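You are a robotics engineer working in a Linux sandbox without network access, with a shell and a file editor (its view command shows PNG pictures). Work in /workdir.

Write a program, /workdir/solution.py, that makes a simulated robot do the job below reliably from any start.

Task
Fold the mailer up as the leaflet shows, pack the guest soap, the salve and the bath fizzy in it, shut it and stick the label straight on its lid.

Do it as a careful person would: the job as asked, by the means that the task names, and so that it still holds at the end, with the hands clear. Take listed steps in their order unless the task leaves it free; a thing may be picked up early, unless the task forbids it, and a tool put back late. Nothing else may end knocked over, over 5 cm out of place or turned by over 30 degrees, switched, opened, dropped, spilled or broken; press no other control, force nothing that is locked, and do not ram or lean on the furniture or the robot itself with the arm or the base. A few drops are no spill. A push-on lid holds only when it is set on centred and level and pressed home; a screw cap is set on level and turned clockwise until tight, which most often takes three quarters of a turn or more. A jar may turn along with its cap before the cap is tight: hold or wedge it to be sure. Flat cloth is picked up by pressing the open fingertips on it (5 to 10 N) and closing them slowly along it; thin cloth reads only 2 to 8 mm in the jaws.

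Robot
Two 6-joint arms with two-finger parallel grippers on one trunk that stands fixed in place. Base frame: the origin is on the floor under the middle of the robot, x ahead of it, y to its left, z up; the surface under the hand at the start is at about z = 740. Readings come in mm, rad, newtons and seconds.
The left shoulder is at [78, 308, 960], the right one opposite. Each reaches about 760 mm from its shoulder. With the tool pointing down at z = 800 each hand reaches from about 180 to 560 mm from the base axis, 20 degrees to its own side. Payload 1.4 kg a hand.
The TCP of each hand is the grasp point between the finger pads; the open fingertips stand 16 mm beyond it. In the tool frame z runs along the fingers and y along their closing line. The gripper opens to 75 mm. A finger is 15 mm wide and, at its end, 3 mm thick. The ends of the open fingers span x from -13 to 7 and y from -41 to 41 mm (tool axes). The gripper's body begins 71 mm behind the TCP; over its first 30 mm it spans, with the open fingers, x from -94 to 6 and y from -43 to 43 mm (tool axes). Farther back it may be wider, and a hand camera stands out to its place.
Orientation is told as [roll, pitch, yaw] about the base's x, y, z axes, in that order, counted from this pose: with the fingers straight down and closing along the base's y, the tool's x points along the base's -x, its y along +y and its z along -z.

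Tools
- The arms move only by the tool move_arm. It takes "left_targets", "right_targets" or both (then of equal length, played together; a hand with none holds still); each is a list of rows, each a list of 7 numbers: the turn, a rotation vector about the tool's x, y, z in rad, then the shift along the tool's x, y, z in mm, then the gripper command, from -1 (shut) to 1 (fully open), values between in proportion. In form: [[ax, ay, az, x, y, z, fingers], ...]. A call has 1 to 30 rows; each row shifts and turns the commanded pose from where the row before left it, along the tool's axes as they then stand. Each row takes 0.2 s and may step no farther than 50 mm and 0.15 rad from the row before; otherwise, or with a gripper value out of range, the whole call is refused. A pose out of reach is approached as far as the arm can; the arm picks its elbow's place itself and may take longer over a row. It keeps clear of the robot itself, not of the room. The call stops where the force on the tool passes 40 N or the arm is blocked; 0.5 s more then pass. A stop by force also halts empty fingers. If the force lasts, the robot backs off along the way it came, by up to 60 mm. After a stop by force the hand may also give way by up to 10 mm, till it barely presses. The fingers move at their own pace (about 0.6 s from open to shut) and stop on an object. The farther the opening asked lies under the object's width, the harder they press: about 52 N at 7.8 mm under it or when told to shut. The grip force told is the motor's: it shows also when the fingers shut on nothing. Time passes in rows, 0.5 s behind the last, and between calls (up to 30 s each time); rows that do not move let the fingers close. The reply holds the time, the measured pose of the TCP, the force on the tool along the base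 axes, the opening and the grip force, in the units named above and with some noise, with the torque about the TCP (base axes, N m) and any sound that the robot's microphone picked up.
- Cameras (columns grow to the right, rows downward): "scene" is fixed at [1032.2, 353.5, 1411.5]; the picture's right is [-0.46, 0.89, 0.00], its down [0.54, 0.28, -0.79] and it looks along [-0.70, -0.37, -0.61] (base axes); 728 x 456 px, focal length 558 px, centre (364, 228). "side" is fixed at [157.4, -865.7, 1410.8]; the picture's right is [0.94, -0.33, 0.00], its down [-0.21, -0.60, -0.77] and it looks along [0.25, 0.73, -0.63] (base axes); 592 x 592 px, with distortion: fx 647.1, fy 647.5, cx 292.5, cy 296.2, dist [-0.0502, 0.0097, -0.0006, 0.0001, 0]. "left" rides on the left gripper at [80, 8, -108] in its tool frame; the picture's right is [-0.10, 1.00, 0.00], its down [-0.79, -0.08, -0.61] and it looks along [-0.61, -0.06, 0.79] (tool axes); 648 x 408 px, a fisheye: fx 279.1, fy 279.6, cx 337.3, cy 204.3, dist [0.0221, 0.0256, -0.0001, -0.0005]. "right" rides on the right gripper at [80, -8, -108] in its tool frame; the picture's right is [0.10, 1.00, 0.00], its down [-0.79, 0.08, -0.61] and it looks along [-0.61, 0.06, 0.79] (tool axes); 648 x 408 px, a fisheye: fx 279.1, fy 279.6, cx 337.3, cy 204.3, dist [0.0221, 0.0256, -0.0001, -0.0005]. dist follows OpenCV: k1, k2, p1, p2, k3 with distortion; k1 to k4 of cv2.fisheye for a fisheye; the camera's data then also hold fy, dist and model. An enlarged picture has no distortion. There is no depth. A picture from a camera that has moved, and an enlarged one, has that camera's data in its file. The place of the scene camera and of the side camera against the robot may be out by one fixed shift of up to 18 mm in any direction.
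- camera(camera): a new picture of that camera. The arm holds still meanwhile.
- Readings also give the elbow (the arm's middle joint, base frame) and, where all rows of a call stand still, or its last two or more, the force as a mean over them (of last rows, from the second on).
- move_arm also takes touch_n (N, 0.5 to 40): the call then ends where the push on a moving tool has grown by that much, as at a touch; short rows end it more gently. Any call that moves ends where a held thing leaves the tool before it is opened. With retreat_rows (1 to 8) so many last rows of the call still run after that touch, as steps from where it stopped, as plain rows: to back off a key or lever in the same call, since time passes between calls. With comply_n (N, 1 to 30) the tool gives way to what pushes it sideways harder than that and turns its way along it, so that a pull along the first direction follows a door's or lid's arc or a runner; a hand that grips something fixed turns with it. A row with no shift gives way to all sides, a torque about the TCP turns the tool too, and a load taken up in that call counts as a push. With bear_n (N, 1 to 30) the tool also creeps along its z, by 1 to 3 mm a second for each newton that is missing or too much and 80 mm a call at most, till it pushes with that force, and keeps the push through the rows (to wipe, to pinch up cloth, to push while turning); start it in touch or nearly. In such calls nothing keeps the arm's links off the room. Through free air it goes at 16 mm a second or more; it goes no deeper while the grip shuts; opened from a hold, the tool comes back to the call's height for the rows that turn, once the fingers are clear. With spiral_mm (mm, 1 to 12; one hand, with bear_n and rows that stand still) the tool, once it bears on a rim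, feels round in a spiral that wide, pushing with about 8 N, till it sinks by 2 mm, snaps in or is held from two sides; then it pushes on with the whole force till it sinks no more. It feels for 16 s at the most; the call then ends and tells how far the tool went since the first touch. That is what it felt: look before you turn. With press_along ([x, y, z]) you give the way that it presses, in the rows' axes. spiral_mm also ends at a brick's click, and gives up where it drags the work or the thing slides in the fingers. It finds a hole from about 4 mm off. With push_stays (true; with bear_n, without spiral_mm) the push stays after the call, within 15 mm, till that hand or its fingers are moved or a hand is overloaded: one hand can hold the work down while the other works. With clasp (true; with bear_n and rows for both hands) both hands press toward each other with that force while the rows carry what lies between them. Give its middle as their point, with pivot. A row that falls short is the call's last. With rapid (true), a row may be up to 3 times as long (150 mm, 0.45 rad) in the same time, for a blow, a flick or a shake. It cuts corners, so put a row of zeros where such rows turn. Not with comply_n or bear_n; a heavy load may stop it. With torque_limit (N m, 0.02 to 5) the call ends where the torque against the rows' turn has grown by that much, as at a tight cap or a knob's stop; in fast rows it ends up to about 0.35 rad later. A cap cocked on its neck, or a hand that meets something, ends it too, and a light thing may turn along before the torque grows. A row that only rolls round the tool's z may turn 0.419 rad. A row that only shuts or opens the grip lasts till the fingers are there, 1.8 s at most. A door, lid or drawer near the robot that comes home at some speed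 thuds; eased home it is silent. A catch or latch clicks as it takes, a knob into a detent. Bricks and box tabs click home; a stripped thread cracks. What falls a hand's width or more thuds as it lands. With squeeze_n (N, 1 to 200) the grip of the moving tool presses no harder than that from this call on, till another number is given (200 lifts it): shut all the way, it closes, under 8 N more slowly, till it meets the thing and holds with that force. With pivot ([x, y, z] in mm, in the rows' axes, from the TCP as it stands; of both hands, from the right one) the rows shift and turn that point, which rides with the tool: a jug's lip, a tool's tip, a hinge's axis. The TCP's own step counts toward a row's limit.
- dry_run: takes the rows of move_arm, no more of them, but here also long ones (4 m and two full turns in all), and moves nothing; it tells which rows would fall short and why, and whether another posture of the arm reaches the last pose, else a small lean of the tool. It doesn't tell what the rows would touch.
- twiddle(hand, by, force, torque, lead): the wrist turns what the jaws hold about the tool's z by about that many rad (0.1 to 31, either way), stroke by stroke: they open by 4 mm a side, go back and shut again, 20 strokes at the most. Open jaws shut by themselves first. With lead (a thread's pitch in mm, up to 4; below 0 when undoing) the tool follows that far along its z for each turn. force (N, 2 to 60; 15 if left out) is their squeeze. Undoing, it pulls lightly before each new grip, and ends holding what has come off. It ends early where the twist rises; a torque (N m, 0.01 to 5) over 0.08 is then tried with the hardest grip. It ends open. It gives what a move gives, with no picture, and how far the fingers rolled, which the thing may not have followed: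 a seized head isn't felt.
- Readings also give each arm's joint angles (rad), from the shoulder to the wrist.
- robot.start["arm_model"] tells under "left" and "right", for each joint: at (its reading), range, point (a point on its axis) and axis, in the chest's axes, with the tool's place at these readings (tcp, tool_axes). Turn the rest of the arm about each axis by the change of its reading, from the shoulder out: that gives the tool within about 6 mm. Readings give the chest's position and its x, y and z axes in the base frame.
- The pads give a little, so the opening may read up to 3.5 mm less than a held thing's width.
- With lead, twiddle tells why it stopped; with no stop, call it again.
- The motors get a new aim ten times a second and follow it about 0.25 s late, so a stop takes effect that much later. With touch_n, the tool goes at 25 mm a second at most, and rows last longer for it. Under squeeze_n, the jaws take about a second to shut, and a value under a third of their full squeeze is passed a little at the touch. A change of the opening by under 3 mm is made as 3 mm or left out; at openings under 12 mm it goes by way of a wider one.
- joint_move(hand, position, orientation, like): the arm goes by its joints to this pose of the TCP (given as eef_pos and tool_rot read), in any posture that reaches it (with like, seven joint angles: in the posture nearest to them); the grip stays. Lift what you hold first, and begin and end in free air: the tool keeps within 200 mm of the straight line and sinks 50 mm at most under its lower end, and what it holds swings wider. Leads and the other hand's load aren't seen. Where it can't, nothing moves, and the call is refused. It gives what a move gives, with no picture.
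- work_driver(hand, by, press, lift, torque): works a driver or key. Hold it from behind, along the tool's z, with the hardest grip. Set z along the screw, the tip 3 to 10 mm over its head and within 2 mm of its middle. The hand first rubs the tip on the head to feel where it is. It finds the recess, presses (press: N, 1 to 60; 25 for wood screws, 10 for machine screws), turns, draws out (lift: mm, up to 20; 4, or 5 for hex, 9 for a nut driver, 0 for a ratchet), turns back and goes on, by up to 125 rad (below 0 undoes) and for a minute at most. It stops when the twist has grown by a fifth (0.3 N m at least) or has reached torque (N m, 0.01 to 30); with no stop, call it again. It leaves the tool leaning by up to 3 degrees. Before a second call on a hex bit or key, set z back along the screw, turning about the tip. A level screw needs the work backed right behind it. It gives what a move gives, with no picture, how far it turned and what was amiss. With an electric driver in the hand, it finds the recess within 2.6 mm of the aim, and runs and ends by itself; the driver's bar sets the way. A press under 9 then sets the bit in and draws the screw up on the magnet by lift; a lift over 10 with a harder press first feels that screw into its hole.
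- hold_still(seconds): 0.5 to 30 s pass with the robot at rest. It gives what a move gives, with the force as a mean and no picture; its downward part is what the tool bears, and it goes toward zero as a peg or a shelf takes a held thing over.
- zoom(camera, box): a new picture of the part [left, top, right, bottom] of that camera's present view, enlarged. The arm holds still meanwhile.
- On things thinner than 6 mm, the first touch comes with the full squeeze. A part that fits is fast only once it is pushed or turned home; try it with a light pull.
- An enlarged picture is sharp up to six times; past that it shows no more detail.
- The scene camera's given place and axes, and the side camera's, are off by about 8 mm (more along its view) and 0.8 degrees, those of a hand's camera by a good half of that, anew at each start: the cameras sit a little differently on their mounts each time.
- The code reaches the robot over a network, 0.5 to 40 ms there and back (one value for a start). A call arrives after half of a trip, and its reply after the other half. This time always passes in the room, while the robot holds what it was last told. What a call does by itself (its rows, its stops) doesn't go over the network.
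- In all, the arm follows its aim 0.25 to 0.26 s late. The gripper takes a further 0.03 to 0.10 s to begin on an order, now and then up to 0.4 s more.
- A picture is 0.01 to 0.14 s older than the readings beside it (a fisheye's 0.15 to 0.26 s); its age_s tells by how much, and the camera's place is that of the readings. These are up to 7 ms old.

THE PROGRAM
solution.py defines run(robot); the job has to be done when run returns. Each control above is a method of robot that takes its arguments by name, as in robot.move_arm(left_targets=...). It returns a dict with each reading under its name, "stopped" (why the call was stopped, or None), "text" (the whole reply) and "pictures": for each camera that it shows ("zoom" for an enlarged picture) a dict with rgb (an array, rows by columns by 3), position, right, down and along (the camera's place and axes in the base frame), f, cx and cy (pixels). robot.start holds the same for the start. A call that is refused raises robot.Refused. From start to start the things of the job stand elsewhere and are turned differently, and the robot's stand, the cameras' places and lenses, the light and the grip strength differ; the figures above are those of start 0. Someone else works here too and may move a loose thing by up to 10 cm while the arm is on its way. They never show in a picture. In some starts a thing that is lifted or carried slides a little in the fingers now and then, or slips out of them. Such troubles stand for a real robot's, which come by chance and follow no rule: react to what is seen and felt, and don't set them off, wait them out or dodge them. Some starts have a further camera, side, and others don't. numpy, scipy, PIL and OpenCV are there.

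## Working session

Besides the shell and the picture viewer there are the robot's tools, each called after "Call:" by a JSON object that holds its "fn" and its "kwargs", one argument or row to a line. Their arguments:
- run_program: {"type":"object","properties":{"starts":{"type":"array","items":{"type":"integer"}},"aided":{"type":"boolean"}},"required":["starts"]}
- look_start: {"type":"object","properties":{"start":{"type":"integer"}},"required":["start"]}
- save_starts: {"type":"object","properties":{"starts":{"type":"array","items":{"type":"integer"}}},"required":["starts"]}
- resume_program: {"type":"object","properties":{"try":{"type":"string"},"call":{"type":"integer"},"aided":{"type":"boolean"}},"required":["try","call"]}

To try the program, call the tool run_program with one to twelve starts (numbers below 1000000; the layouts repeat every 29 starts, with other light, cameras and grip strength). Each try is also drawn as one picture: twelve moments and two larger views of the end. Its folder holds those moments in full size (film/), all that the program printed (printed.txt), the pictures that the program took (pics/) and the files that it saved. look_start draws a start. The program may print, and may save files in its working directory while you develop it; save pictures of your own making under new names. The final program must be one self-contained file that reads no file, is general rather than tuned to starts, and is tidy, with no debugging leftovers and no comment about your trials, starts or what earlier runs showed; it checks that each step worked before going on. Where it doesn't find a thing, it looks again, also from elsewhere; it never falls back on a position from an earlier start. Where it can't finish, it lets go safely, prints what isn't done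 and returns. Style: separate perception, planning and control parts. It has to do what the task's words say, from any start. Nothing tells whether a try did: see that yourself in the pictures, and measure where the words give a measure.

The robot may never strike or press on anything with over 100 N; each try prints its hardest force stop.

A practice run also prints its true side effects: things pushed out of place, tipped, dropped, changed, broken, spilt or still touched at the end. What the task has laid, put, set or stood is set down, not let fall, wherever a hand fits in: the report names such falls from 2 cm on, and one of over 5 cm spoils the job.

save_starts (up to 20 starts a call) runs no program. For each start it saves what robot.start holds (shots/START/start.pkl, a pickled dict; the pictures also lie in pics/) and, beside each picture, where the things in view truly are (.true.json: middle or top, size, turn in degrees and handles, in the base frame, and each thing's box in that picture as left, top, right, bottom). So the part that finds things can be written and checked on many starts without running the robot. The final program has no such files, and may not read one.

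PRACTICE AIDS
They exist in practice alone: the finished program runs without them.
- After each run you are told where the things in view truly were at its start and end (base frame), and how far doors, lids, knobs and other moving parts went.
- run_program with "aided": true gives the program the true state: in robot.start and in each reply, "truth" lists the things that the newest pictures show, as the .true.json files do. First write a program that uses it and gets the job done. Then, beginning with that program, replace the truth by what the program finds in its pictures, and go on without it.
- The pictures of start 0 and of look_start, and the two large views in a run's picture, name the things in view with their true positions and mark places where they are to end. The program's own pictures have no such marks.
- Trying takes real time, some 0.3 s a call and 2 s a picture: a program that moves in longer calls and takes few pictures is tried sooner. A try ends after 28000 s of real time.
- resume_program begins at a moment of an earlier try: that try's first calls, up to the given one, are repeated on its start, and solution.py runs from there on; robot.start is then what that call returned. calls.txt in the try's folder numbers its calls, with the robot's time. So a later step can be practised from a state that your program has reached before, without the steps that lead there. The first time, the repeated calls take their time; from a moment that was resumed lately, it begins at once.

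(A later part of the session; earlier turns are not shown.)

Call:
{"fn": "run_program", "kwargs": {
  "starts": [0,2,7,9,17,18],
  "aided": true
}}

```text
start 0: the program ran to its end; ended at 98 s after 76 calls; force stops 0; side effects: none; picture: runs/074_start0/film.png
truly, at the start (base frame, mm): mailer middle [312.0, -195.0, 741.0], turned -70.0 degrees; guest soap middle [507.0, 251.0, 757.0], turned 5.0 degrees; mailer inside top [316.0, -193.0, 743.0], turned -70.0 degrees; salve middle [477.0, 180.0, 756.0], turned -3.0 degrees; bath fizzy middle [545.0, 135.0, 756.0], turned -178.0 degrees; label middle [348.0, -520.0, 815.0], turned -123.0 degrees; mailer back wall middle [393.0, -166.0, 741.0], turned to -0.0 degrees (shut 90.0, open 0.0); body lotion bottle middle [267.0, 564.0, 842.0], turned 1.0 degrees; body wash bottle middle [385.0, 572.0, 1155.0], turned 0.0 degrees; mailer front wall middle [232.0, -223.0, 741.0], turned to 0.0 degrees (shut 90.0, open 0.0); mailer right outer wall middle [355.0, -315.0, 741.0], turned to -0.0 degrees (shut 90.0, open 0.0); body lotion bottle middle [384.0, 561.0, 842.0], turned -2.0 degrees; body wash bottle middle [326.0, 613.0, 1155.0], turned 7.0 degrees; mailer right back ear middle [432.0, -279.0, 741.0], turned to 0.0 degrees (shut 90.0, open 0.0); mailer left outer wall middle [269.0, -75.0, 741.0], turned to -0.0 degrees (shut 90.0, open 0.0); mailer left back ear middle [351.0, -54.0, 741.0], turned to 0.0 degrees (shut 90.0, open 0.0)
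truly, at the end (base frame, mm): mailer middle [312.0, -195.0, 741.0], turned -70.0 degrees; guest soap middle [507.0, 251.0, 757.0], turned 5.0 degrees; mailer inside top [316.0, -193.0, 743.0], turned -70.0 degrees; salve middle [477.0, 180.0, 756.0], turned -3.0 degrees; bath fizzy middle [545.0, 135.0, 756.0], turned -178.0 degrees; label middle [348.0, -520.0, 815.0], turned -123.0 degrees; mailer right front ear middle [273.0, -336.0, 741.0], turned to -0.0 degrees (shut 90.0, open 0.0); mailer right outer wall middle [355.0, -315.0, 741.0], turned to -0.0 degrees (shut 90.0, open 0.0); mailer right wall top middle [366.0, -345.0, 741.0], turned to 0.0 degrees (shut 90.0, open 0.0); mailer front wall middle [232.0, -223.0, 741.0], turned to 0.0 degrees (shut 90.0, open 0.0); mailer right inner wall middle [376.0, -375.0, 741.0], turned to 0.0 degrees (shut 90.0, open 0.0); mailer right back ear middle [432.0, -279.0, 741.0], turned to 0.0 degrees (shut 90.0, open 0.0); mailer back wall middle [393.0, -166.0, 741.0], turned to -0.0 degrees (shut 90.0, open 0.0); body lotion bottle middle [267.0, 564.0, 842.0], turned 1.0 degrees; body wash bottle middle [268.0, 568.0, 1155.0], turned -3.0 degrees; label feeder middle [380.0, -540.0, 777.0], turned -123.0 degrees
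truly, parts that move: mailer back wall turns from 90 (shut) to 0 (open) degrees: -0 at the start, -0 to -0 on the way, -0 at the end; mailer front wall turns from 90 (shut) to 0 (open) degrees: 0 at the start, 0 to 0 on the way, 0 at the end; mailer right outer wall turns from 90 (shut) to 0 (open) degrees: -0 at the start, -0 to -0 on the way, -0 at the end; mailer right back ear turns from 90 (shut) to 0 (open) degrees: 0 at the start, 0 to 0 on the way, 0 at the end; mailer left outer wall turns from 90 (shut) to 0 (open) degrees: -0 at the start, -0 to -0 on the way, -0 at the end; mailer left back ear turns from 90 (shut) to 0 (open) degrees: 0 at the start, 0 to 0 on the way, 0 at the end; mailer right front ear turns from 90 (shut) to 0 (open) degrees: -0 at the start, -0 to -0 on the way, -0 at the end; mailer right wall top turns from 90 (shut) to 0 (open) degrees: 0 at the start, 0 to 0 on the way, 0 at the end

start 2: the program ran to its end; ended at 99 s after 73 calls; force stops 0; side effects: none; picture: runs/074_start2/film.png
truly, at the start (base frame, mm): mailer middle [387.0, -167.0, 741.0], turned -59.0 degrees; guest soap middle [347.0, 208.0, 757.0], turned 61.0 degrees; mailer inside top [390.0, -165.0, 743.0], turned -59.0 degrees; salve middle [388.0, 142.0, 756.0], turned 53.0 degrees; bath fizzy middle [463.0, 173.0, 756.0], turned -122.0 degrees; label middle [478.0, -509.0, 815.0], turned -128.0 degrees; mailer front wall middle [314.0, -211.0, 741.0], turned to 0.0 degrees (shut 90.0, open 0.0); mailer right front ear middle [377.0, -313.0, 741.0], turned to -0.0 degrees (shut 90.0, open 0.0); mailer left inner wall middle [287.0, -3.0, 741.0], turned to 0.0 degrees (shut 90.0, open 0.0); mailer left front ear middle [252.0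, -108.0, 741.0], turned to -0.0 degrees (shut 90.0, open 0.0); mailer right outer wall middle [453.0, -276.0, 741.0], turned to -0.0 degrees (shut 90.0, open 0.0); mailer left wall top middle [303.0, -30.0, 741.0], turned to 0.0 degrees (shut 90.0, open 0.0); mailer back wall middle [460.0, -122.0, 741.0], turned to -0.0 degrees (shut 90.0, open 0.0); mailer left outer wall middle [320.0, -58.0, 741.0], turned to -0.0 degrees (shut 90.0, open 0.0); mailer right wall top middle [470.0, -303.0, 741.0], turned to 0.0 degrees (shut 90.0, open 0.0); mailer right back ear middle [521.0, -225.0, 741.0], turned to 0.0 degrees (shut 90.0, open 0.0)
truly, at the end (base frame, mm): mailer middle [387.0, -167.0, 741.0], turned -59.0 degrees; guest soap middle [347.0, 208.0, 757.0], turned 61.0 degrees; mailer inside top [390.0, -165.0, 743.0], turned -59.0 degrees; salve middle [388.0, 142.0, 756.0], turned 53.0 degrees; bath fizzy middle [463.0, 173.0, 756.0], turned -122.0 degrees; label middle [478.0, -509.0, 815.0], turned -128.0 degrees; mailer right front ear middle [377.0, -313.0, 741.0], turned to -0.0 degrees (shut 90.0, open 0.0); mailer front wall middle [314.0, -211.0, 741.0], turned to 0.0 degrees (shut 90.0, open 0.0); body lotion bottle middle [317.0, 514.0, 842.0], turned 1.0 degrees; body wash bottle middle [318.0, 518.0, 1155.0], turned -3.0 degrees; body lotion bottle middle [199.0, 516.0, 842.0], turned 0.0 degrees; body wash bottle middle [199.0, 517.0, 1155.0], turned 3.0 degrees; gift order tray middle [393.0, 178.0, 747.0], turned 58.0 degrees; mailer right outer wall middle [453.0, -276.0, 741.0], turned to -0.0 degrees (shut 90.0, open 0.0); body lotion bottle middle [434.0, 511.0, 842.0], turned -2.0 degrees; mailer right wall top middle [470.0, -303.0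, 741.0], turned to 0.0 degrees (shut 90.0, open 0.0)
truly, parts that move: mailer front wall turns from 90 (shut) to 0 (open) degrees: 0 at the start, 0 to 0 on the way, 0 at the end; mailer right front ear turns from 90 (shut) to 0 (open) degrees: -0 at the start, -0 to -0 on the way, -0 at the end; mailer left inner wall turns from 90 (shut) to 0 (open) degrees: 0 at the start, 0 to 0 on the way, 0 at the end; mailer left front ear turns from 90 (shut) to 0 (open) degrees: -0 at the start, -0 to -0 on the way, -0 at the end; mailer right outer wall turns from 90 (shut) to 0 (open) degrees: -0 at the start, -0 to -0 on the way, -0 at the end; mailer left wall top turns from 90 (shut) to 0 (open) degrees: 0 at the start, 0 to 0 on the way, 0 at the end; mailer back wall turns from 90 (shut) to 0 (open) degrees: -0 at the start, -0 to -0 on the way, -0 at the end; mailer left outer wall turns from 90 (shut) to 0 (open) degrees: -0 at the start, -0 to -0 on the way, -0 at the end

start 7: the program ran to its end; ended at 97 s after 79 calls; force stops 0; side effects: none; picture: runs/074_start7/film.png
truly, at the start (base frame, mm): mailer middle [421.0, -43.0, 741.0], turned -95.0 degrees; guest soap middle [693.0, 312.0, 757.0], turned -30.0 degrees; mailer inside top [425.0, -43.0, 743.0], turned -95.0 degrees; salve middle [627.0, 271.0, 756.0], turned -38.0 degrees; bath fizzy middle [657.0, 195.0, 756.0], turned 147.0 degrees; label middle [602.0, -473.0, 815.0], turned -65.0 degrees; body wash bottle middle [299.0, 617.0, 1155.0], turned 3.0 degrees; mailer right front ear middle [328.0, -155.0, 741.0], turned to -0.0 degrees (shut 90.0, open 0.0); mailer front wall middle [336.0, -36.0, 741.0], turned to 0.0 degrees (shut 90.0, open 0.0); body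 wash bottle middle [241.0, 663.0, 1155.0], turned 1.0 degrees; mailer right outer wall middle [411.0, -170.0, 741.0], turned to -0.0 degrees (shut 90.0, open 0.0); mailer right wall top middle [408.0, -202.0, 741.0], turned to 0.0 degrees (shut 90.0, open 0.0); body wash bottle middle [418.0, 618.0, 1155.0], turned -3.0 degrees; body wash bottle middle [359.0, 663.0, 1155.0], turned -1.0 degrees; body lotion bottle middle [299.0, 616.0, 842.0], turned 0.0 degrees; mailer right inner wall middle [406.0, -234.0, 741.0], turned to 0.0 degrees (shut 90.0, open 0.0)
truly, at the end (base frame, mm): mailer middle [421.0, -43.0, 741.0], turned -95.0 degrees; guest soap middle [693.0, 312.0, 757.0], turned -30.0 degrees; mailer inside top [425.0, -43.0, 743.0], turned -95.0 degrees; salve middle [627.0, 271.0, 756.0], turned -38.0 degrees; bath fizzy middle [657.0, 195.0, 756.0], turned 147.0 degrees; label middle [602.0, -473.0, 815.0], turned -65.0 degrees; mailer right inner wall middle [406.0, -234.0, 741.0], turned to 0.0 degrees (shut 90.0, open 0.0); mailer right wall top middle [408.0, -202.0, 741.0], turned to 0.0 degrees (shut 90.0, open 0.0); mailer right front ear middle [328.0, -155.0, 741.0], turned to -0.0 degrees (shut 90.0, open 0.0); mailer right outer wall middle [411.0, -170.0, 741.0], turned to -0.0 degrees (shut 90.0, open 0.0); mailer left inner wall middle [437.0, 148.0, 741.0], turned to 0.0 degrees (shut 90.0, open 0.0); mailer left front ear middle [347.0, 84.0, 741.0], turned to -0.0 degrees (shut 90.0, open 0.0); mailer left wall top middle [434.0, 117.0, 741.0], turned to 0.0 degrees (shut 90.0, open 0.0); mailer right back ear middle [496.0, -169.0, 741.0], turned to 0.0 degrees (shut 90.0, open 0.0); body lotion bottle middle [299.0, 616.0, 842.0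], turned 0.0 degrees; mailer left outer wall middle [432.0, 84.0, 741.0], turned to -0.0 degrees (shut 90.0, open 0.0)
truly, parts that move: mailer right front ear turns from 90 (shut) to 0 (open) degrees: -0 at the start, -0 to -0 on the way, -0 at the end; mailer front wall turns from 90 (shut) to 0 (open) degrees: 0 at the start, 0 to 0 on the way, 0 at the end; mailer right outer wall turns from 90 (shut) to 0 (open) degrees: -0 at the start, -0 to -0 on the way, -0 at the end; mailer right wall top turns from 90 (shut) to 0 (open) degrees: 0 at the start, 0 to 0 on the way, 0 at the end; mailer right inner wall turns from 90 (shut) to 0 (open) degrees: 0 at the start, 0 to 0 on the way, 0 at the end; mailer left inner wall turns from 90 (shut) to 0 (open) degrees: 0 at the start, 0 to 0 on the way, 0 at the end; mailer left front ear turns from 90 (shut) to 0 (open) degrees: -0 at the start, -0 to -0 on the way, -0 at the end; mailer left wall top turns from 90 (shut) to 0 (open) degrees: 0 at the start, 0 to 0 on the way, 0 at the end

start 9: the program ran to its end; ended at 99 s after 79 calls; force stops 0; side effects: none; picture: runs/074_start9/film.png
truly, at the start (base frame, mm): mailer middle [259.0, -78.0, 741.0], turned -107.0 degrees; guest soap middle [397.0, 395.0, 757.0], turned 7.0 degrees; mailer inside top [263.0, -79.0, 743.0], turned -107.0 degrees; salve middle [369.0, 323.0, 756.0], turned -1.0 degrees; bath fizzy middle [438.0, 281.0, 756.0], turned -176.0 degrees; label middle [341.0, -442.0, 815.0], turned -103.0 degrees; mailer front wall middle [178.0, -52.0, 741.0], turned to 0.0 degrees (shut 90.0, open 0.0); mailer back wall middle [341.0, -104.0, 741.0], turned to -0.0 degrees (shut 90.0, open 0.0); mailer left outer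 wall middle [298.0, 44.0, 741.0], turned to -0.0 degrees (shut 90.0, open 0.0); mailer left front ear middle [215.0, 62.0, 741.0], turned to -0.0 degrees (shut 90.0, open 0.0); mailer left back ear middle [375.0, 11.0, 741.0], turned to 0.0 degrees (shut 90.0, open 0.0); mailer left inner wall middle [317.0, 105.0, 741.0], turned to 0.0 degrees (shut 90.0, open 0.0); gift order tray middle [401.0, 340.0, 747.0], turned 4.0 degrees; mailer left wall top middle [307.0, 75.0, 741.0], turned to 0.0 degrees (shut 90.0, open 0.0); mailer right outer wall middle [221.0, -199.0, 741.0], turned to -0.0 degrees (shut 90.0, open 0.0); mailer right front ear middle [143.0, -167.0, 741.0], turned to -0.0 degrees (shut 90.0, open 0.0)
truly, at the end (base frame, mm): mailer middle [259.0, -78.0, 741.0], turned -107.0 degrees; guest soap middle [397.0, 395.0, 757.0], turned 7.0 degrees; mailer inside top [263.0, -79.0, 743.0], turned -107.0 degrees; salve middle [369.0, 323.0, 756.0], turned -1.0 degrees; bath fizzy middle [438.0, 281.0, 756.0], turned -176.0 degrees; label middle [341.0, -442.0, 815.0], turned -103.0 degrees; mailer right back ear middle [304.0, -217.0, 741.0], turned to 0.0 degrees (shut 90.0, open 0.0); mailer right inner wall middle [202.0, -261.0, 741.0], turned to 0.0 degrees (shut 90.0, open 0.0); mailer right wall top middle [211.0, -230.0, 741.0], turned to 0.0 degrees (shut 90.0, open 0.0); gift order tray middle [401.0, 340.0, 747.0], turned 4.0 degrees; label feeder middle [378.0, -450.0, 777.0], turned -103.0 degrees; mailer right outer wall middle [221.0, -199.0, 741.0], turned to -0.0 degrees (shut 90.0, open 0.0); mailer right lid wing middle [389.0, -232.0, 741.0], turned to 0.0 degrees (shut 90.0, open 0.0); mailer right front ear middle [143.0, -167.0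, 741.0], turned to -0.0 degrees (shut 90.0, open 0.0); mailer left inner wall middle [317.0, 105.0, 741.0], turned to 0.0 degrees (shut 90.0, open 0.0); mailer back wall middle [341.0, -104.0, 741.0], turned to -0.0 degrees (shut 90.0, open 0.0)
truly, parts that move: mailer front wall turns from 90 (shut) to 0 (open) degrees: 0 at the start, 0 to 0 on the way, 0 at the end; mailer back wall turns from 90 (shut) to 0 (open) degrees: -0 at the start, -0 to -0 on the way, -0 at the end; mailer left outer wall turns from 90 (shut) to 0 (open) degrees: -0 at the start, -0 to -0 on the way, -0 at the end; mailer left front ear turns from 90 (shut) to 0 (open) degrees: -0 at the start, -0 to -0 on the way, -0 at the end; mailer left back ear turns from 90 (shut) to 0 (open) degrees: 0 at the start, 0 to 0 on the way, 0 at the end; mailer left inner wall turns from 90 (shut) to 0 (open) degrees: 0 at the start, 0 to 0 on the way, 0 at the end; mailer left wall top turns from 90 (shut) to 0 (open) degrees: 0 at the start, 0 to 0 on the way, 0 at the end; mailer right outer wall turns from 90 (shut) to 0 (open) degrees: -0 at the start, -0 to -0 on the way, -0 at the end

start 17: the program ran to its end; ended at 97 s after 76 calls; force stops 0; side effects: none; picture: runs/074_start17/film.png
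truly, at the start (base frame, mm): mailer middle [214.0, -201.0, 741.0], turned -112.0 degrees; guest soap middle [220.0, 176.0, 757.0], turned 135.0 degrees; mailer inside top [217.0, -203.0, 743.0], turned -112.0 degrees; salve middle [294.0, 199.0, 756.0], turned 127.0 degrees; bath fizzy middle [284.0, 279.0, 756.0], turned -48.0 degrees; label middle [432.0, -520.0, 815.0], turned -56.0 degrees; mailer left inner wall middle [285.0, -24.0, 741.0], turned to 0.0 degrees (shut 90.0, open 0.0); mailer left wall top middle [273.0, -53.0, 741.0], turned to 0.0 degrees (shut 90.0, open 0.0); mailer left outer wall middle [261.0, -83.0, 741.0], turned to -0.0 degrees (shut 90.0, open 0.0); mailer left front ear middle [180.0, -59.0, 741.0], turned to -0.0 degrees (shut 90.0, open 0.0); mailer back wall middle [293.0, -233.0, 741.0], turned to -0.0 degrees (shut 90.0, open 0.0); gift order tray middle [261.0, 213.0, 747.0], turned 132.0 degrees; mailer lid middle [371.0, -265.0, 741.0], turned to -0.0 degrees (shut 90.0, open 0.0); mailer right back ear middle [247.0, -344.0, 741.0], turned to 0.0 degrees (shut 90.0, open 0.0); mailer left back ear middle [337.0, -122.0, 741.0], turned to 0.0 degrees (shut 90.0, open 0.0); mailer right lid wing middle [331.0, -366.0, 741.0], turned to 0.0 degrees (shut 90.0, open 0.0)
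truly, at the end (base frame, mm): mailer middle [214.0, -201.0, 741.0], turned -112.0 degrees; guest soap middle [220.0, 176.0, 757.0], turned 135.0 degrees; mailer inside top [217.0, -203.0, 743.0], turned -112.0 degrees; salve middle [294.0, 199.0, 756.0], turned 127.0 degrees; bath fizzy middle [284.0, 279.0, 756.0], turned -48.0 degrees; label middle [432.0, -520.0, 815.0], turned -56.0 degrees; mailer right back ear middle [247.0, -344.0, 741.0], turned to 0.0 degrees (shut 90.0, open 0.0); mailer right lid wing middle [331.0, -366.0, 741.0], turned to 0.0 degrees (shut 90.0, open 0.0); mailer back wall middle [293.0, -233.0, 741.0], turned to -0.0 degrees (shut 90.0, open 0.0); gift order tray middle [261.0, 213.0, 747.0], turned 132.0 degrees; mailer lid middle [371.0, -265.0, 741.0], turned to -0.0 degrees (shut 90.0, open 0.0); mailer right outer wall middle [166.0, -320.0, 741.0], turned to -0.0 degrees (shut 90.0, open 0.0); mailer right wall top middle [154.0, -350.0, 741.0], turned to 0.0 degrees (shut 90.0, open 0.0); mailer tuck flap middle [445.0, -295.0, 741.0], turned to -0.0 degrees (shut 90.0, open 0.0); mailer right inner wall middle [142.0, -379.0, 741.0], turned to 0.0 degrees (shut 90.0, open 0.0); mailer left lid wing middle [412.0, -165.0, 741.0], turned to 0.0 degrees (shut 90.0, open 0.0)
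truly, parts that move: mailer left inner wall turns from 90 (shut) to 0 (open) degrees: 0 at the start, 0 to 0 on the way, 0 at the end; mailer left wall top turns from 90 (shut) to 0 (open) degrees: 0 at the start, 0 to 0 on the way, 0 at the end; mailer left outer wall turns from 90 (shut) to 0 (open) degrees: -0 at the start, -0 to -0 on the way, -0 at the end; mailer left front ear turns from 90 (shut) to 0 (open) degrees: -0 at the start, -0 to -0 on the way, -0 at the end; mailer back wall turns from 90 (shut) to 0 (open) degrees: -0 at the start, -0 to -0 on the way, -0 at the end; mailer lid turns from 90 (shut) to 0 (open) degrees: -0 at the start, -0 to -0 on the way, -0 at the end; mailer right back ear turns from 90 (shut) to 0 (open) degrees: 0 at the start, 0 to 0 on the way, 0 at the end; mailer left back ear turns from 90 (shut) to 0 (open) degrees: 0 at the start, 0 to 0 on the way, 0 at the end

start 18: the program ran to its end; ended at 94 s after 76 calls; force stops 0; side effects: none; picture: runs/074_start18/film.png
truly, at the start (base frame, mm): mailer middle [493.0, -88.0, 741.0], turned -122.0 degrees; guest soap middle [539.0, 281.0, 757.0], turned 161.0 degrees; mailer inside top [496.0, -90.0, 743.0], turned -122.0 degrees; salve middle [596.0, 334.0, 756.0], turned 153.0 degrees; bath fizzy middle [553.0, 402.0, 756.0], turned -22.0 degrees; label middle [501.0, -384.0, 815.0], turned -114.0 degrees; body wash bottle middle [299.0, 668.0, 1155.0], turned 3.0 degrees; body lotion bottle middle [182.0, 661.0, 842.0], turned 1.0 degrees; body lotion bottle middle [299.0, 666.0, 842.0], turned 0.0 degrees; body wash bottle middle [418.0, 668.0, 1155.0], turned -3.0 degrees; body wash bottle middle [358.0, 713.0, 1155.0], turned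 -1.0 degrees; body lotion bottle middle [417.0, 664.0, 842.0], turned 1.0 degrees; body lotion bottle middle [359.0, 706.0, 842.0], turned 7.0 degrees; body lotion bottle middle [124.0, 706.0, 842.0], turned 5.0 degrees; mailer right inner wall middle [390.0, -249.0, 741.0], turned to 0.0 degrees (shut 90.0, open 0.0); label feeder middle [536.0, -399.0, 777.0], turned -114.0 degrees
truly, at the end (base frame, mm): mailer middle [493.0, -88.0, 741.0], turned -122.0 degrees; guest soap middle [539.0, 281.0, 757.0], turned 161.0 degrees; mailer inside top [496.0, -90.0, 743.0], turned -122.0 degrees; salve middle [596.0, 334.0, 756.0], turned 153.0 degrees; bath fizzy middle [553.0, 402.0, 756.0], turned -22.0 degrees; label middle [501.0, -384.0, 815.0], turned -114.0 degrees; mailer right inner wall middle [390.0, -249.0, 741.0], turned to 0.0 degrees (shut 90.0, open 0.0); mailer right wall top middle [407.0, -223.0, 741.0], turned to 0.0 degrees (shut 90.0, open 0.0); mailer right outer wall middle [425.0, -195.0, 741.0], turned to -0.0 degrees (shut 90.0, open 0.0); mailer right front ear middle [358.0, -144.0, 741.0], turned to -0.0 degrees (shut 90.0, open 0.0); mailer right back ear middle [500.0, -234.0, 741.0], turned to 0.0 degrees (shut 90.0, open 0.0); label feeder middle [536.0, -399.0, 777.0], turned -114.0 degrees; gift order tray middle [560.0, 332.0, 747.0], turned 158.0 degrees; mailer right lid wing middle [579.0, -270.0, 741.0], turned to 0.0 degrees (shut 90.0, open 0.0); mailer front wall middle [421.0, -42.0, 741.0], turned to 0.0 degrees (shut 90.0, open 0.0); body lotion bottle middle [299.0, 666.0, 842.0], turned 0.0 degrees
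truly, parts that move: mailer right inner wall turns from 90 (shut) to 0 (open) degrees: 0 at the start, 0 to 0 on the way, 0 at the end; mailer right wall top turns from 90 (shut) to 0 (open) degrees: 0 at the start, 0 to 0 on the way, 0 at the end; mailer right outer wall turns from 90 (shut) to 0 (open) degrees: -0 at the start, -0 to -0 on the way, -0 at the end; mailer right front ear turns from 90 (shut) to 0 (open) degrees: -0 at the start, -0 to -0 on the way, -0 at the end; mailer right back ear turns from 90 (shut) to 0 (open) degrees: 0 at the start, 0 to 0 on the way, 0 at the end; mailer right lid wing turns from 90 (shut) to 0 (open) degrees: 0 at the start, 0 to 0 on the way, 0 at the end; mailer front wall turns from 90 (shut) to 0 (open) degrees: 0 at the start, 0 to 0 on the way, 0 at the end; mailer left front ear turns from 90 (shut) to 0 (open) degrees: -0 at the start, -0 to -0 on the way, -0 at the end
```

```bash
cd /workdir; for d in $(ls -d runs/* | tail -6); do echo $d; cut -c1-200 $d/log.txt; tail -3 $d/printed.txt; done
```

```text
runs/074_start0
survey 0.87 17 0.33 [ 318.5 -191.4  -70.1]
true [ 312. -195.  741.  -70.    0.] {'scene': ((18.69033662551857), (0.009145571060942208)), 'side': ((14.868066692023941), (0.015644727298447483))}
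CHECKPOINT survey call 66
guest soap 8 33
salve 12 0
bath fizzy 12 15
runs/074_start17
survey 0.88 17 0.68 [ 205.4 -201.9 -111.6]
true [ 214. -201.  741. -112.    0.] {'scene': ((35.57425263375676), (0.022534115517238166)), 'side': ((16.121649018430013), (0.009326719431980325))}
CHECKPOINT survey call 66
guest soap 0 33
salve 12 0
bath fizzy 12 15
runs/074_start18
survey 0.92 17 0.3 [ 495.9  -85.6 -122.3]
true [ 493.  -88.  741. -122.    0.] {'scene': ((20.93225516154564), (0.013294479725984274)), 'side': ((10.793575450861235), (0.006156483862750965))}
CHECKPOINT survey call 66
guest soap 11 33
salve 12 15
bath fizzy 12 15
runs/074_start2
survey 0.9 16 0.32 [ 377.5 -166.6  -58.8]
true [ 387. -167.  741.  -59.    0.] {'scene': ((27.643958631825868), (0.02153426427465241)), 'side': ((22.110410968207802), (0.0076347528610610435))}
CHECKPOINT survey call 63
guest soap 9 33
salve 12 0
bath fizzy 12 15
runs/074_start7
survey 0.89 18 0.56 [405.  -45.1 -94.6]
true [421. -43. 741. -95.   0.] {'scene': ((6.917193811476632), (0.011503548489051553)), 'side': ((34.75073310618649), (0.01300977468061714))}
CHECKPOINT survey call 69
guest soap 5 33
salve 10 20
bath fizzy 12 30
runs/074_start9
survey 0.91 18 0.32 [ 261.4  -80.8 -107.7]
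true [ 259.  -78.  741. -107.    0.] {'scene': ((9.067618321521541), (0.010223690912668565)), 'side': ((14.936640437246615), (0.008103765777212129))}
CHECKPOINT survey call 69
guest soap 9 33
salve 12 0
bath fizzy 12 15
```

```bash
cd /workdir; cat > vw.py <<'E'
import sys; sys.path.insert(0,'/workdir')
from lib import *
import lib,pickle,glob,time
np.set_printoptions(suppress=True, linewidth=170, precision=1)
def load(d,want=''):
    out=[]
    with open(d+'/views.pkl','rb') as f:
        while True:
            try: x=pickle.load(f)
            except EOFError: return out
            if want in x['tag']:
                v=View.__new__(View); v.__dict__.update(x); v.rgb=cv2.imdecode(x['rgb'],1).astype(np.float32); out.append(v)
def montage(ims,cols,w=480,name='/workdir/tmp/m.png'):
    ims=[cv2.resize(np.clip(i,0,255).astype(np.uint8),(w,int(i.shape[0]*w/i.shape[1])),interpolation=cv2.INTER_AREA) for i in ims]; h=max(i.shape[0] for i in ims)
    ims=[np.pad(i,((0,h-i.shape[0]),(0,0),(0,0))) for i in ims]; ims+=[ims[0]*0]*(-len(ims)%cols)
    cv2.imwrite(name,np.vstack([np.hstack(ims[i:i+cols]) for i in range(0,len(ims),cols)])[:,:,::-1])
def tr(V,name):
    for v in V:
        for t in v.truth:
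            if t['name']==name: return np.array([*t['centre'][:2],t['yaw']])
E
python3 - <<'E'
from vw import *
ims=[]
for s in(0,7,17):
    V=load(f'runs/074_start{s}'); ims+=[v.rgb for v in V[-5:-1]]
montage(ims,4,450)
E
```

```text
(no output)
```

View /workdir/tmp/m.png

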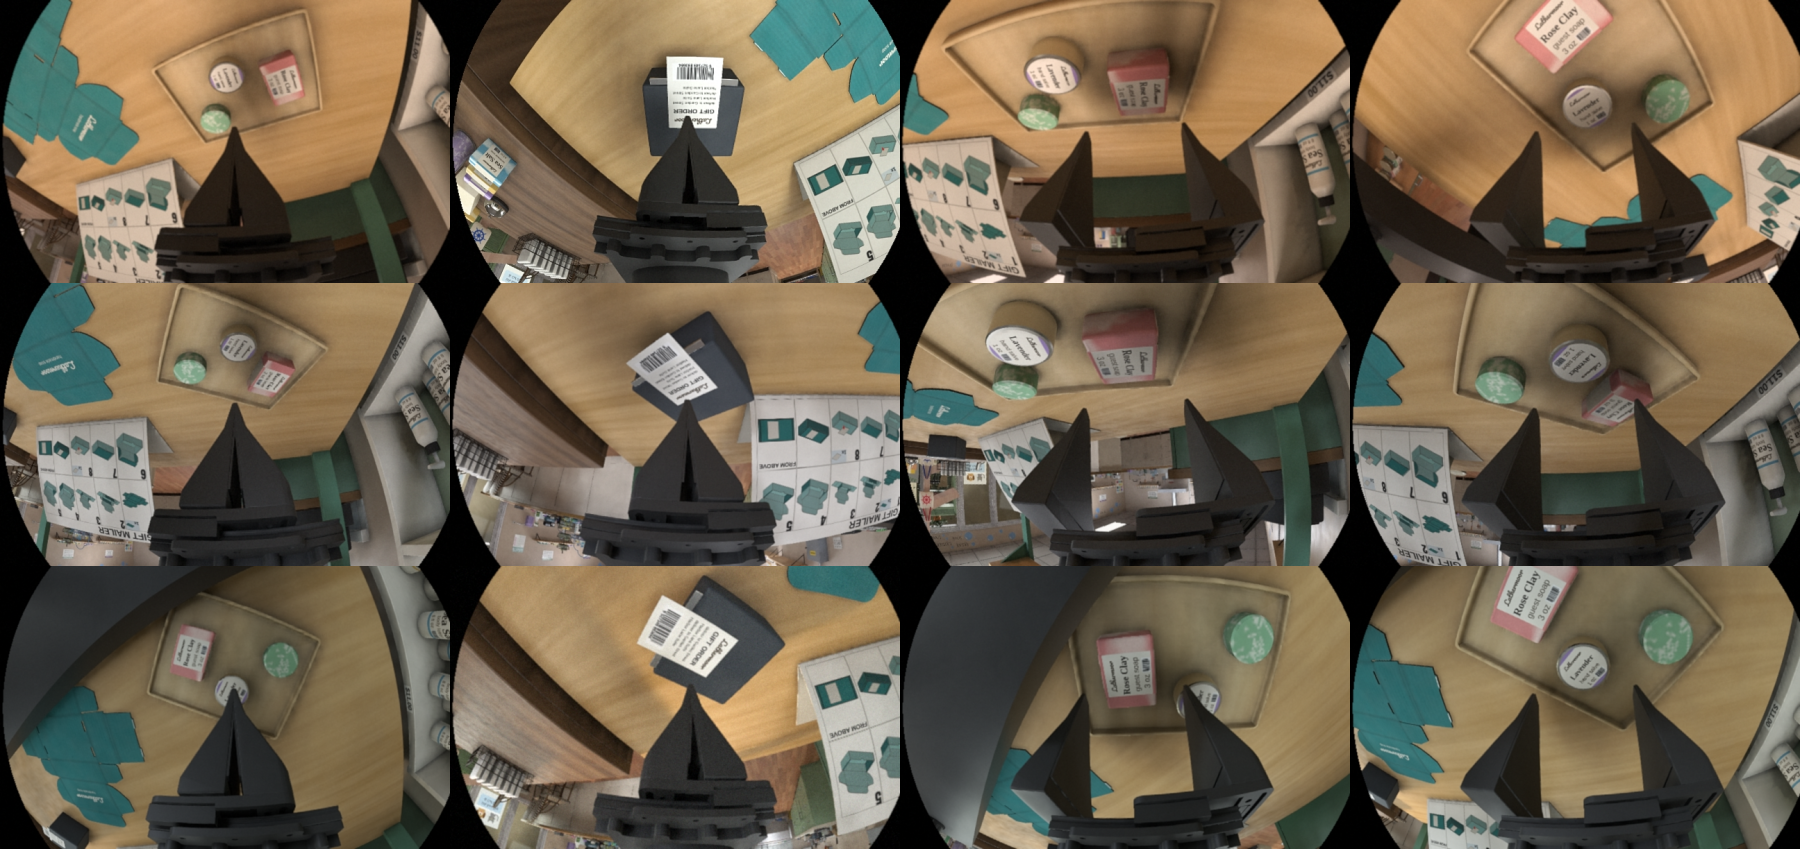

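```bash
cd /workdir && cat > tmp/col.py <<'E'
import sys; sys.path.insert(0,'/workdir')
from vw import *
L=pickle.load(open('/workdir/tmp/layouts.pkl','rb'))
def ch(c): c=np.log(np.maximum(c,1)); return 100*np.stack([c[...,0]-c[...,1],c[...,2]-c[...,1],c[...,1]],-1)
R={}; tops=[]
for s in(0,2,7,9,17,18):
    V=load(f'/workdir/runs/074_start{s}'); l=L[s]; off=V[0].box[:3,3]-l['box'][:3,3]; off[2]=0
    for cam,v in(('left',V[-5]),('right',V[-4])):
        g=table_grid(8); d=OUTLINE.distance(apply(inverse(v.box),g)); w=[]; t=[]
        for u in V:
            if u.tag=='survey '+cam:
                p=u.pixels(g); c=sample(u.rgb,p); w.append(c[u.shows(p)&is_wood(c)&(d>5)&(d<40)]); t.append(c[u.shows(p)&is_teal(c)&(d<-5)])
        W=np.median(ch(np.vstack(w)),0); print(s,cam,'wood',W,'teal',np.median(ch(np.vstack(t)),0)-W,'per view',np.ptp([np.median(ch(x),0) for x in w],axis=0))
        gain=np.exp(np.array([22-W[0],0,-45-W[1]])/100)
        for n,(p,y) in (l['goods'].items() if cam=='left' else [('label',(l['label'][:3,3],place_of(l['label'])[2]))]):
            F=on_table(p[0]+off[0],p[1]+off[1],y); z=75 if n=='label' else 5+GOODS[n][2]
            x,yy=np.meshgrid(np.arange(-55,55,.5),np.arange(55,-55,-.5)); tops.append(sample(v.rgb,v.pixels(apply(F,np.stack([x,yy,0*x+z],-1))))*gain)
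montage(tops,8,220); pickle.dump(tops,open('/workdir/tmp/tops.pkl','wb'))
E
python3 tmp/col.py
```

```text
0 left wood [ 28.7 -43.4 494.6] teal [-88.9  36.7 -15.9] per view [ 0.9  2.4 24. ]
0 right wood [ 17.5 -38.3 507.8] teal [-89.9  37.1 -18.4] per view [0.7 1.5 8.7]
2 left wood [ 25.3 -38.9 485.4] teal [-89.6  36.  -20. ] per view [ 3.   5.1 20.8]
2 right wood [ 19.9 -38.4 480.6] teal [-92.4  38.6 -22.8] per view [ 2.   2.6 17.8]
7 left wood [ 19.1 -34.6 484.9] teal [-91.2  36.4 -26.1] per view [ 2.   5.8 14.6]
7 right wood [ 20.1 -34.9 494.1] teal [-90.4  37.8 -21.9] per view [ 1.2  2.8 24.3]
9 left wood [ 22.1 -40.4 506.5] teal [-88.7  35.8 -26. ] per view [ 1.7  3.5 21.3]
9 right wood [ 19.9 -39.3 504.2] teal [-89.8  37.1 -22.9] per view [ 1.4  1.7 16.2]
17 left wood [ 16.8 -36.  478.7] teal [-93.3  36.9 -19.6] per view [ 3.   5.5 24.5]
17 right wood [ 19.8 -39.6 484. ] teal [-92.8  38.6 -23.8] per view [ 1.   1.8 14.3]
18 left wood [ 18.8 -35.  479.4] teal [-91.   35.6 -21.9] per view [ 1.7  2.7 16.7]
18 right wood [  8.8 -30.9 491.1] teal [-91.7  36.6 -21.4] per view [0.9 3.  8.1]
```

View /workdir/tmp/m.png

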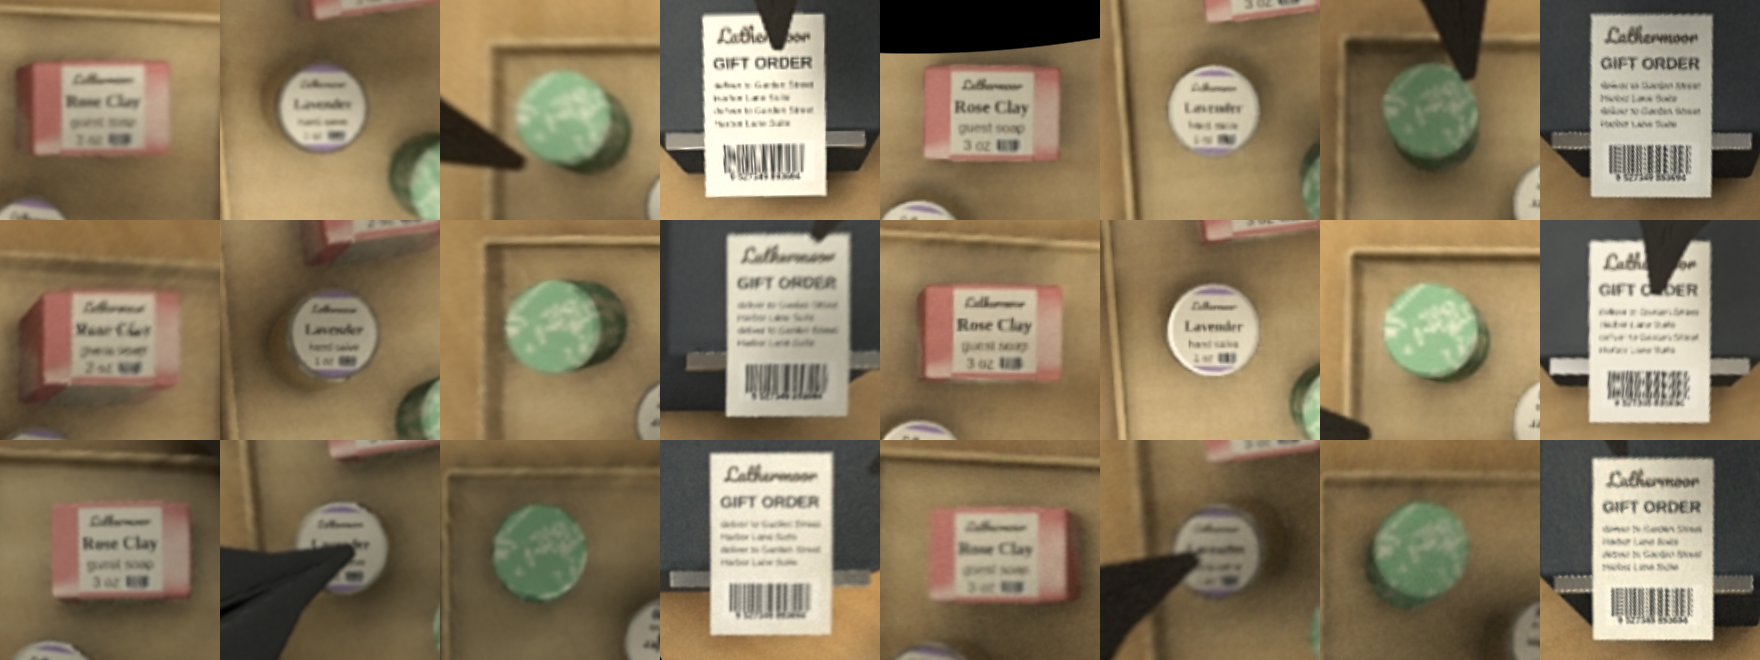

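```bash
cd /workdir && python3 - <<'E'
from vw import *
T=pickle.load(open('tmp/tops.pkl','rb'))
def ch(c): c=np.log(np.maximum(c,1)+4); return 100*np.stack([c[...,0]-c[...,1],c[...,2]-c[...,1],c[...,1]],-1)
im=np.zeros((600,1500,3),np.uint8)+255
def plot(c,ox):
    q=ch(c); ok=c.max(-1)>8; q=q[ok]; c=c[ok]
    x=(ox+(q[:,0]+100)*4).astype(int).clip(0,1499); y=((30-q[:,1])*6).astype(int).clip(0,599); im[y,x]=c.clip(0,255)
plot(np.vstack([t[::2,::2].reshape(-1,3) for t in T])[np.random.permutation(24*110*110)],0)
C=[]
for s,W in((0,(28.7,-43.4)),(18,(18.8,-35))):
    for v in load(f'runs/074_start{s}','survey left')[:3]: C.append(cv2.GaussianBlur(v.rgb,(0,0),.8)[::3,::3].reshape(-1,3)*np.exp(np.array([22-W[0],0,-45-W[1]])/100))
C=np.vstack(C); plot(C[np.random.permutation(len(C))],750)
for ox in(0,750):
  for a in range(-100,81,20): cv2.line(im,(ox+(a+100)*4,0),(ox+(a+100)*4,600),(0,0,255),1); cv2.putText(im,str(a),(ox+(a+100)*4+2,595),0,.4,(0,0,0))
for b in range(-60,31,10): cv2.line(im,(0,(30-b)*6),(1500,(30-b)*6),(0,0,255),1); cv2.putText(im,str(b),(2,(30-b)*6-2),0,.4,(0,0,0))
montage([im],1,1500)
E
```

```text
(no output)
```

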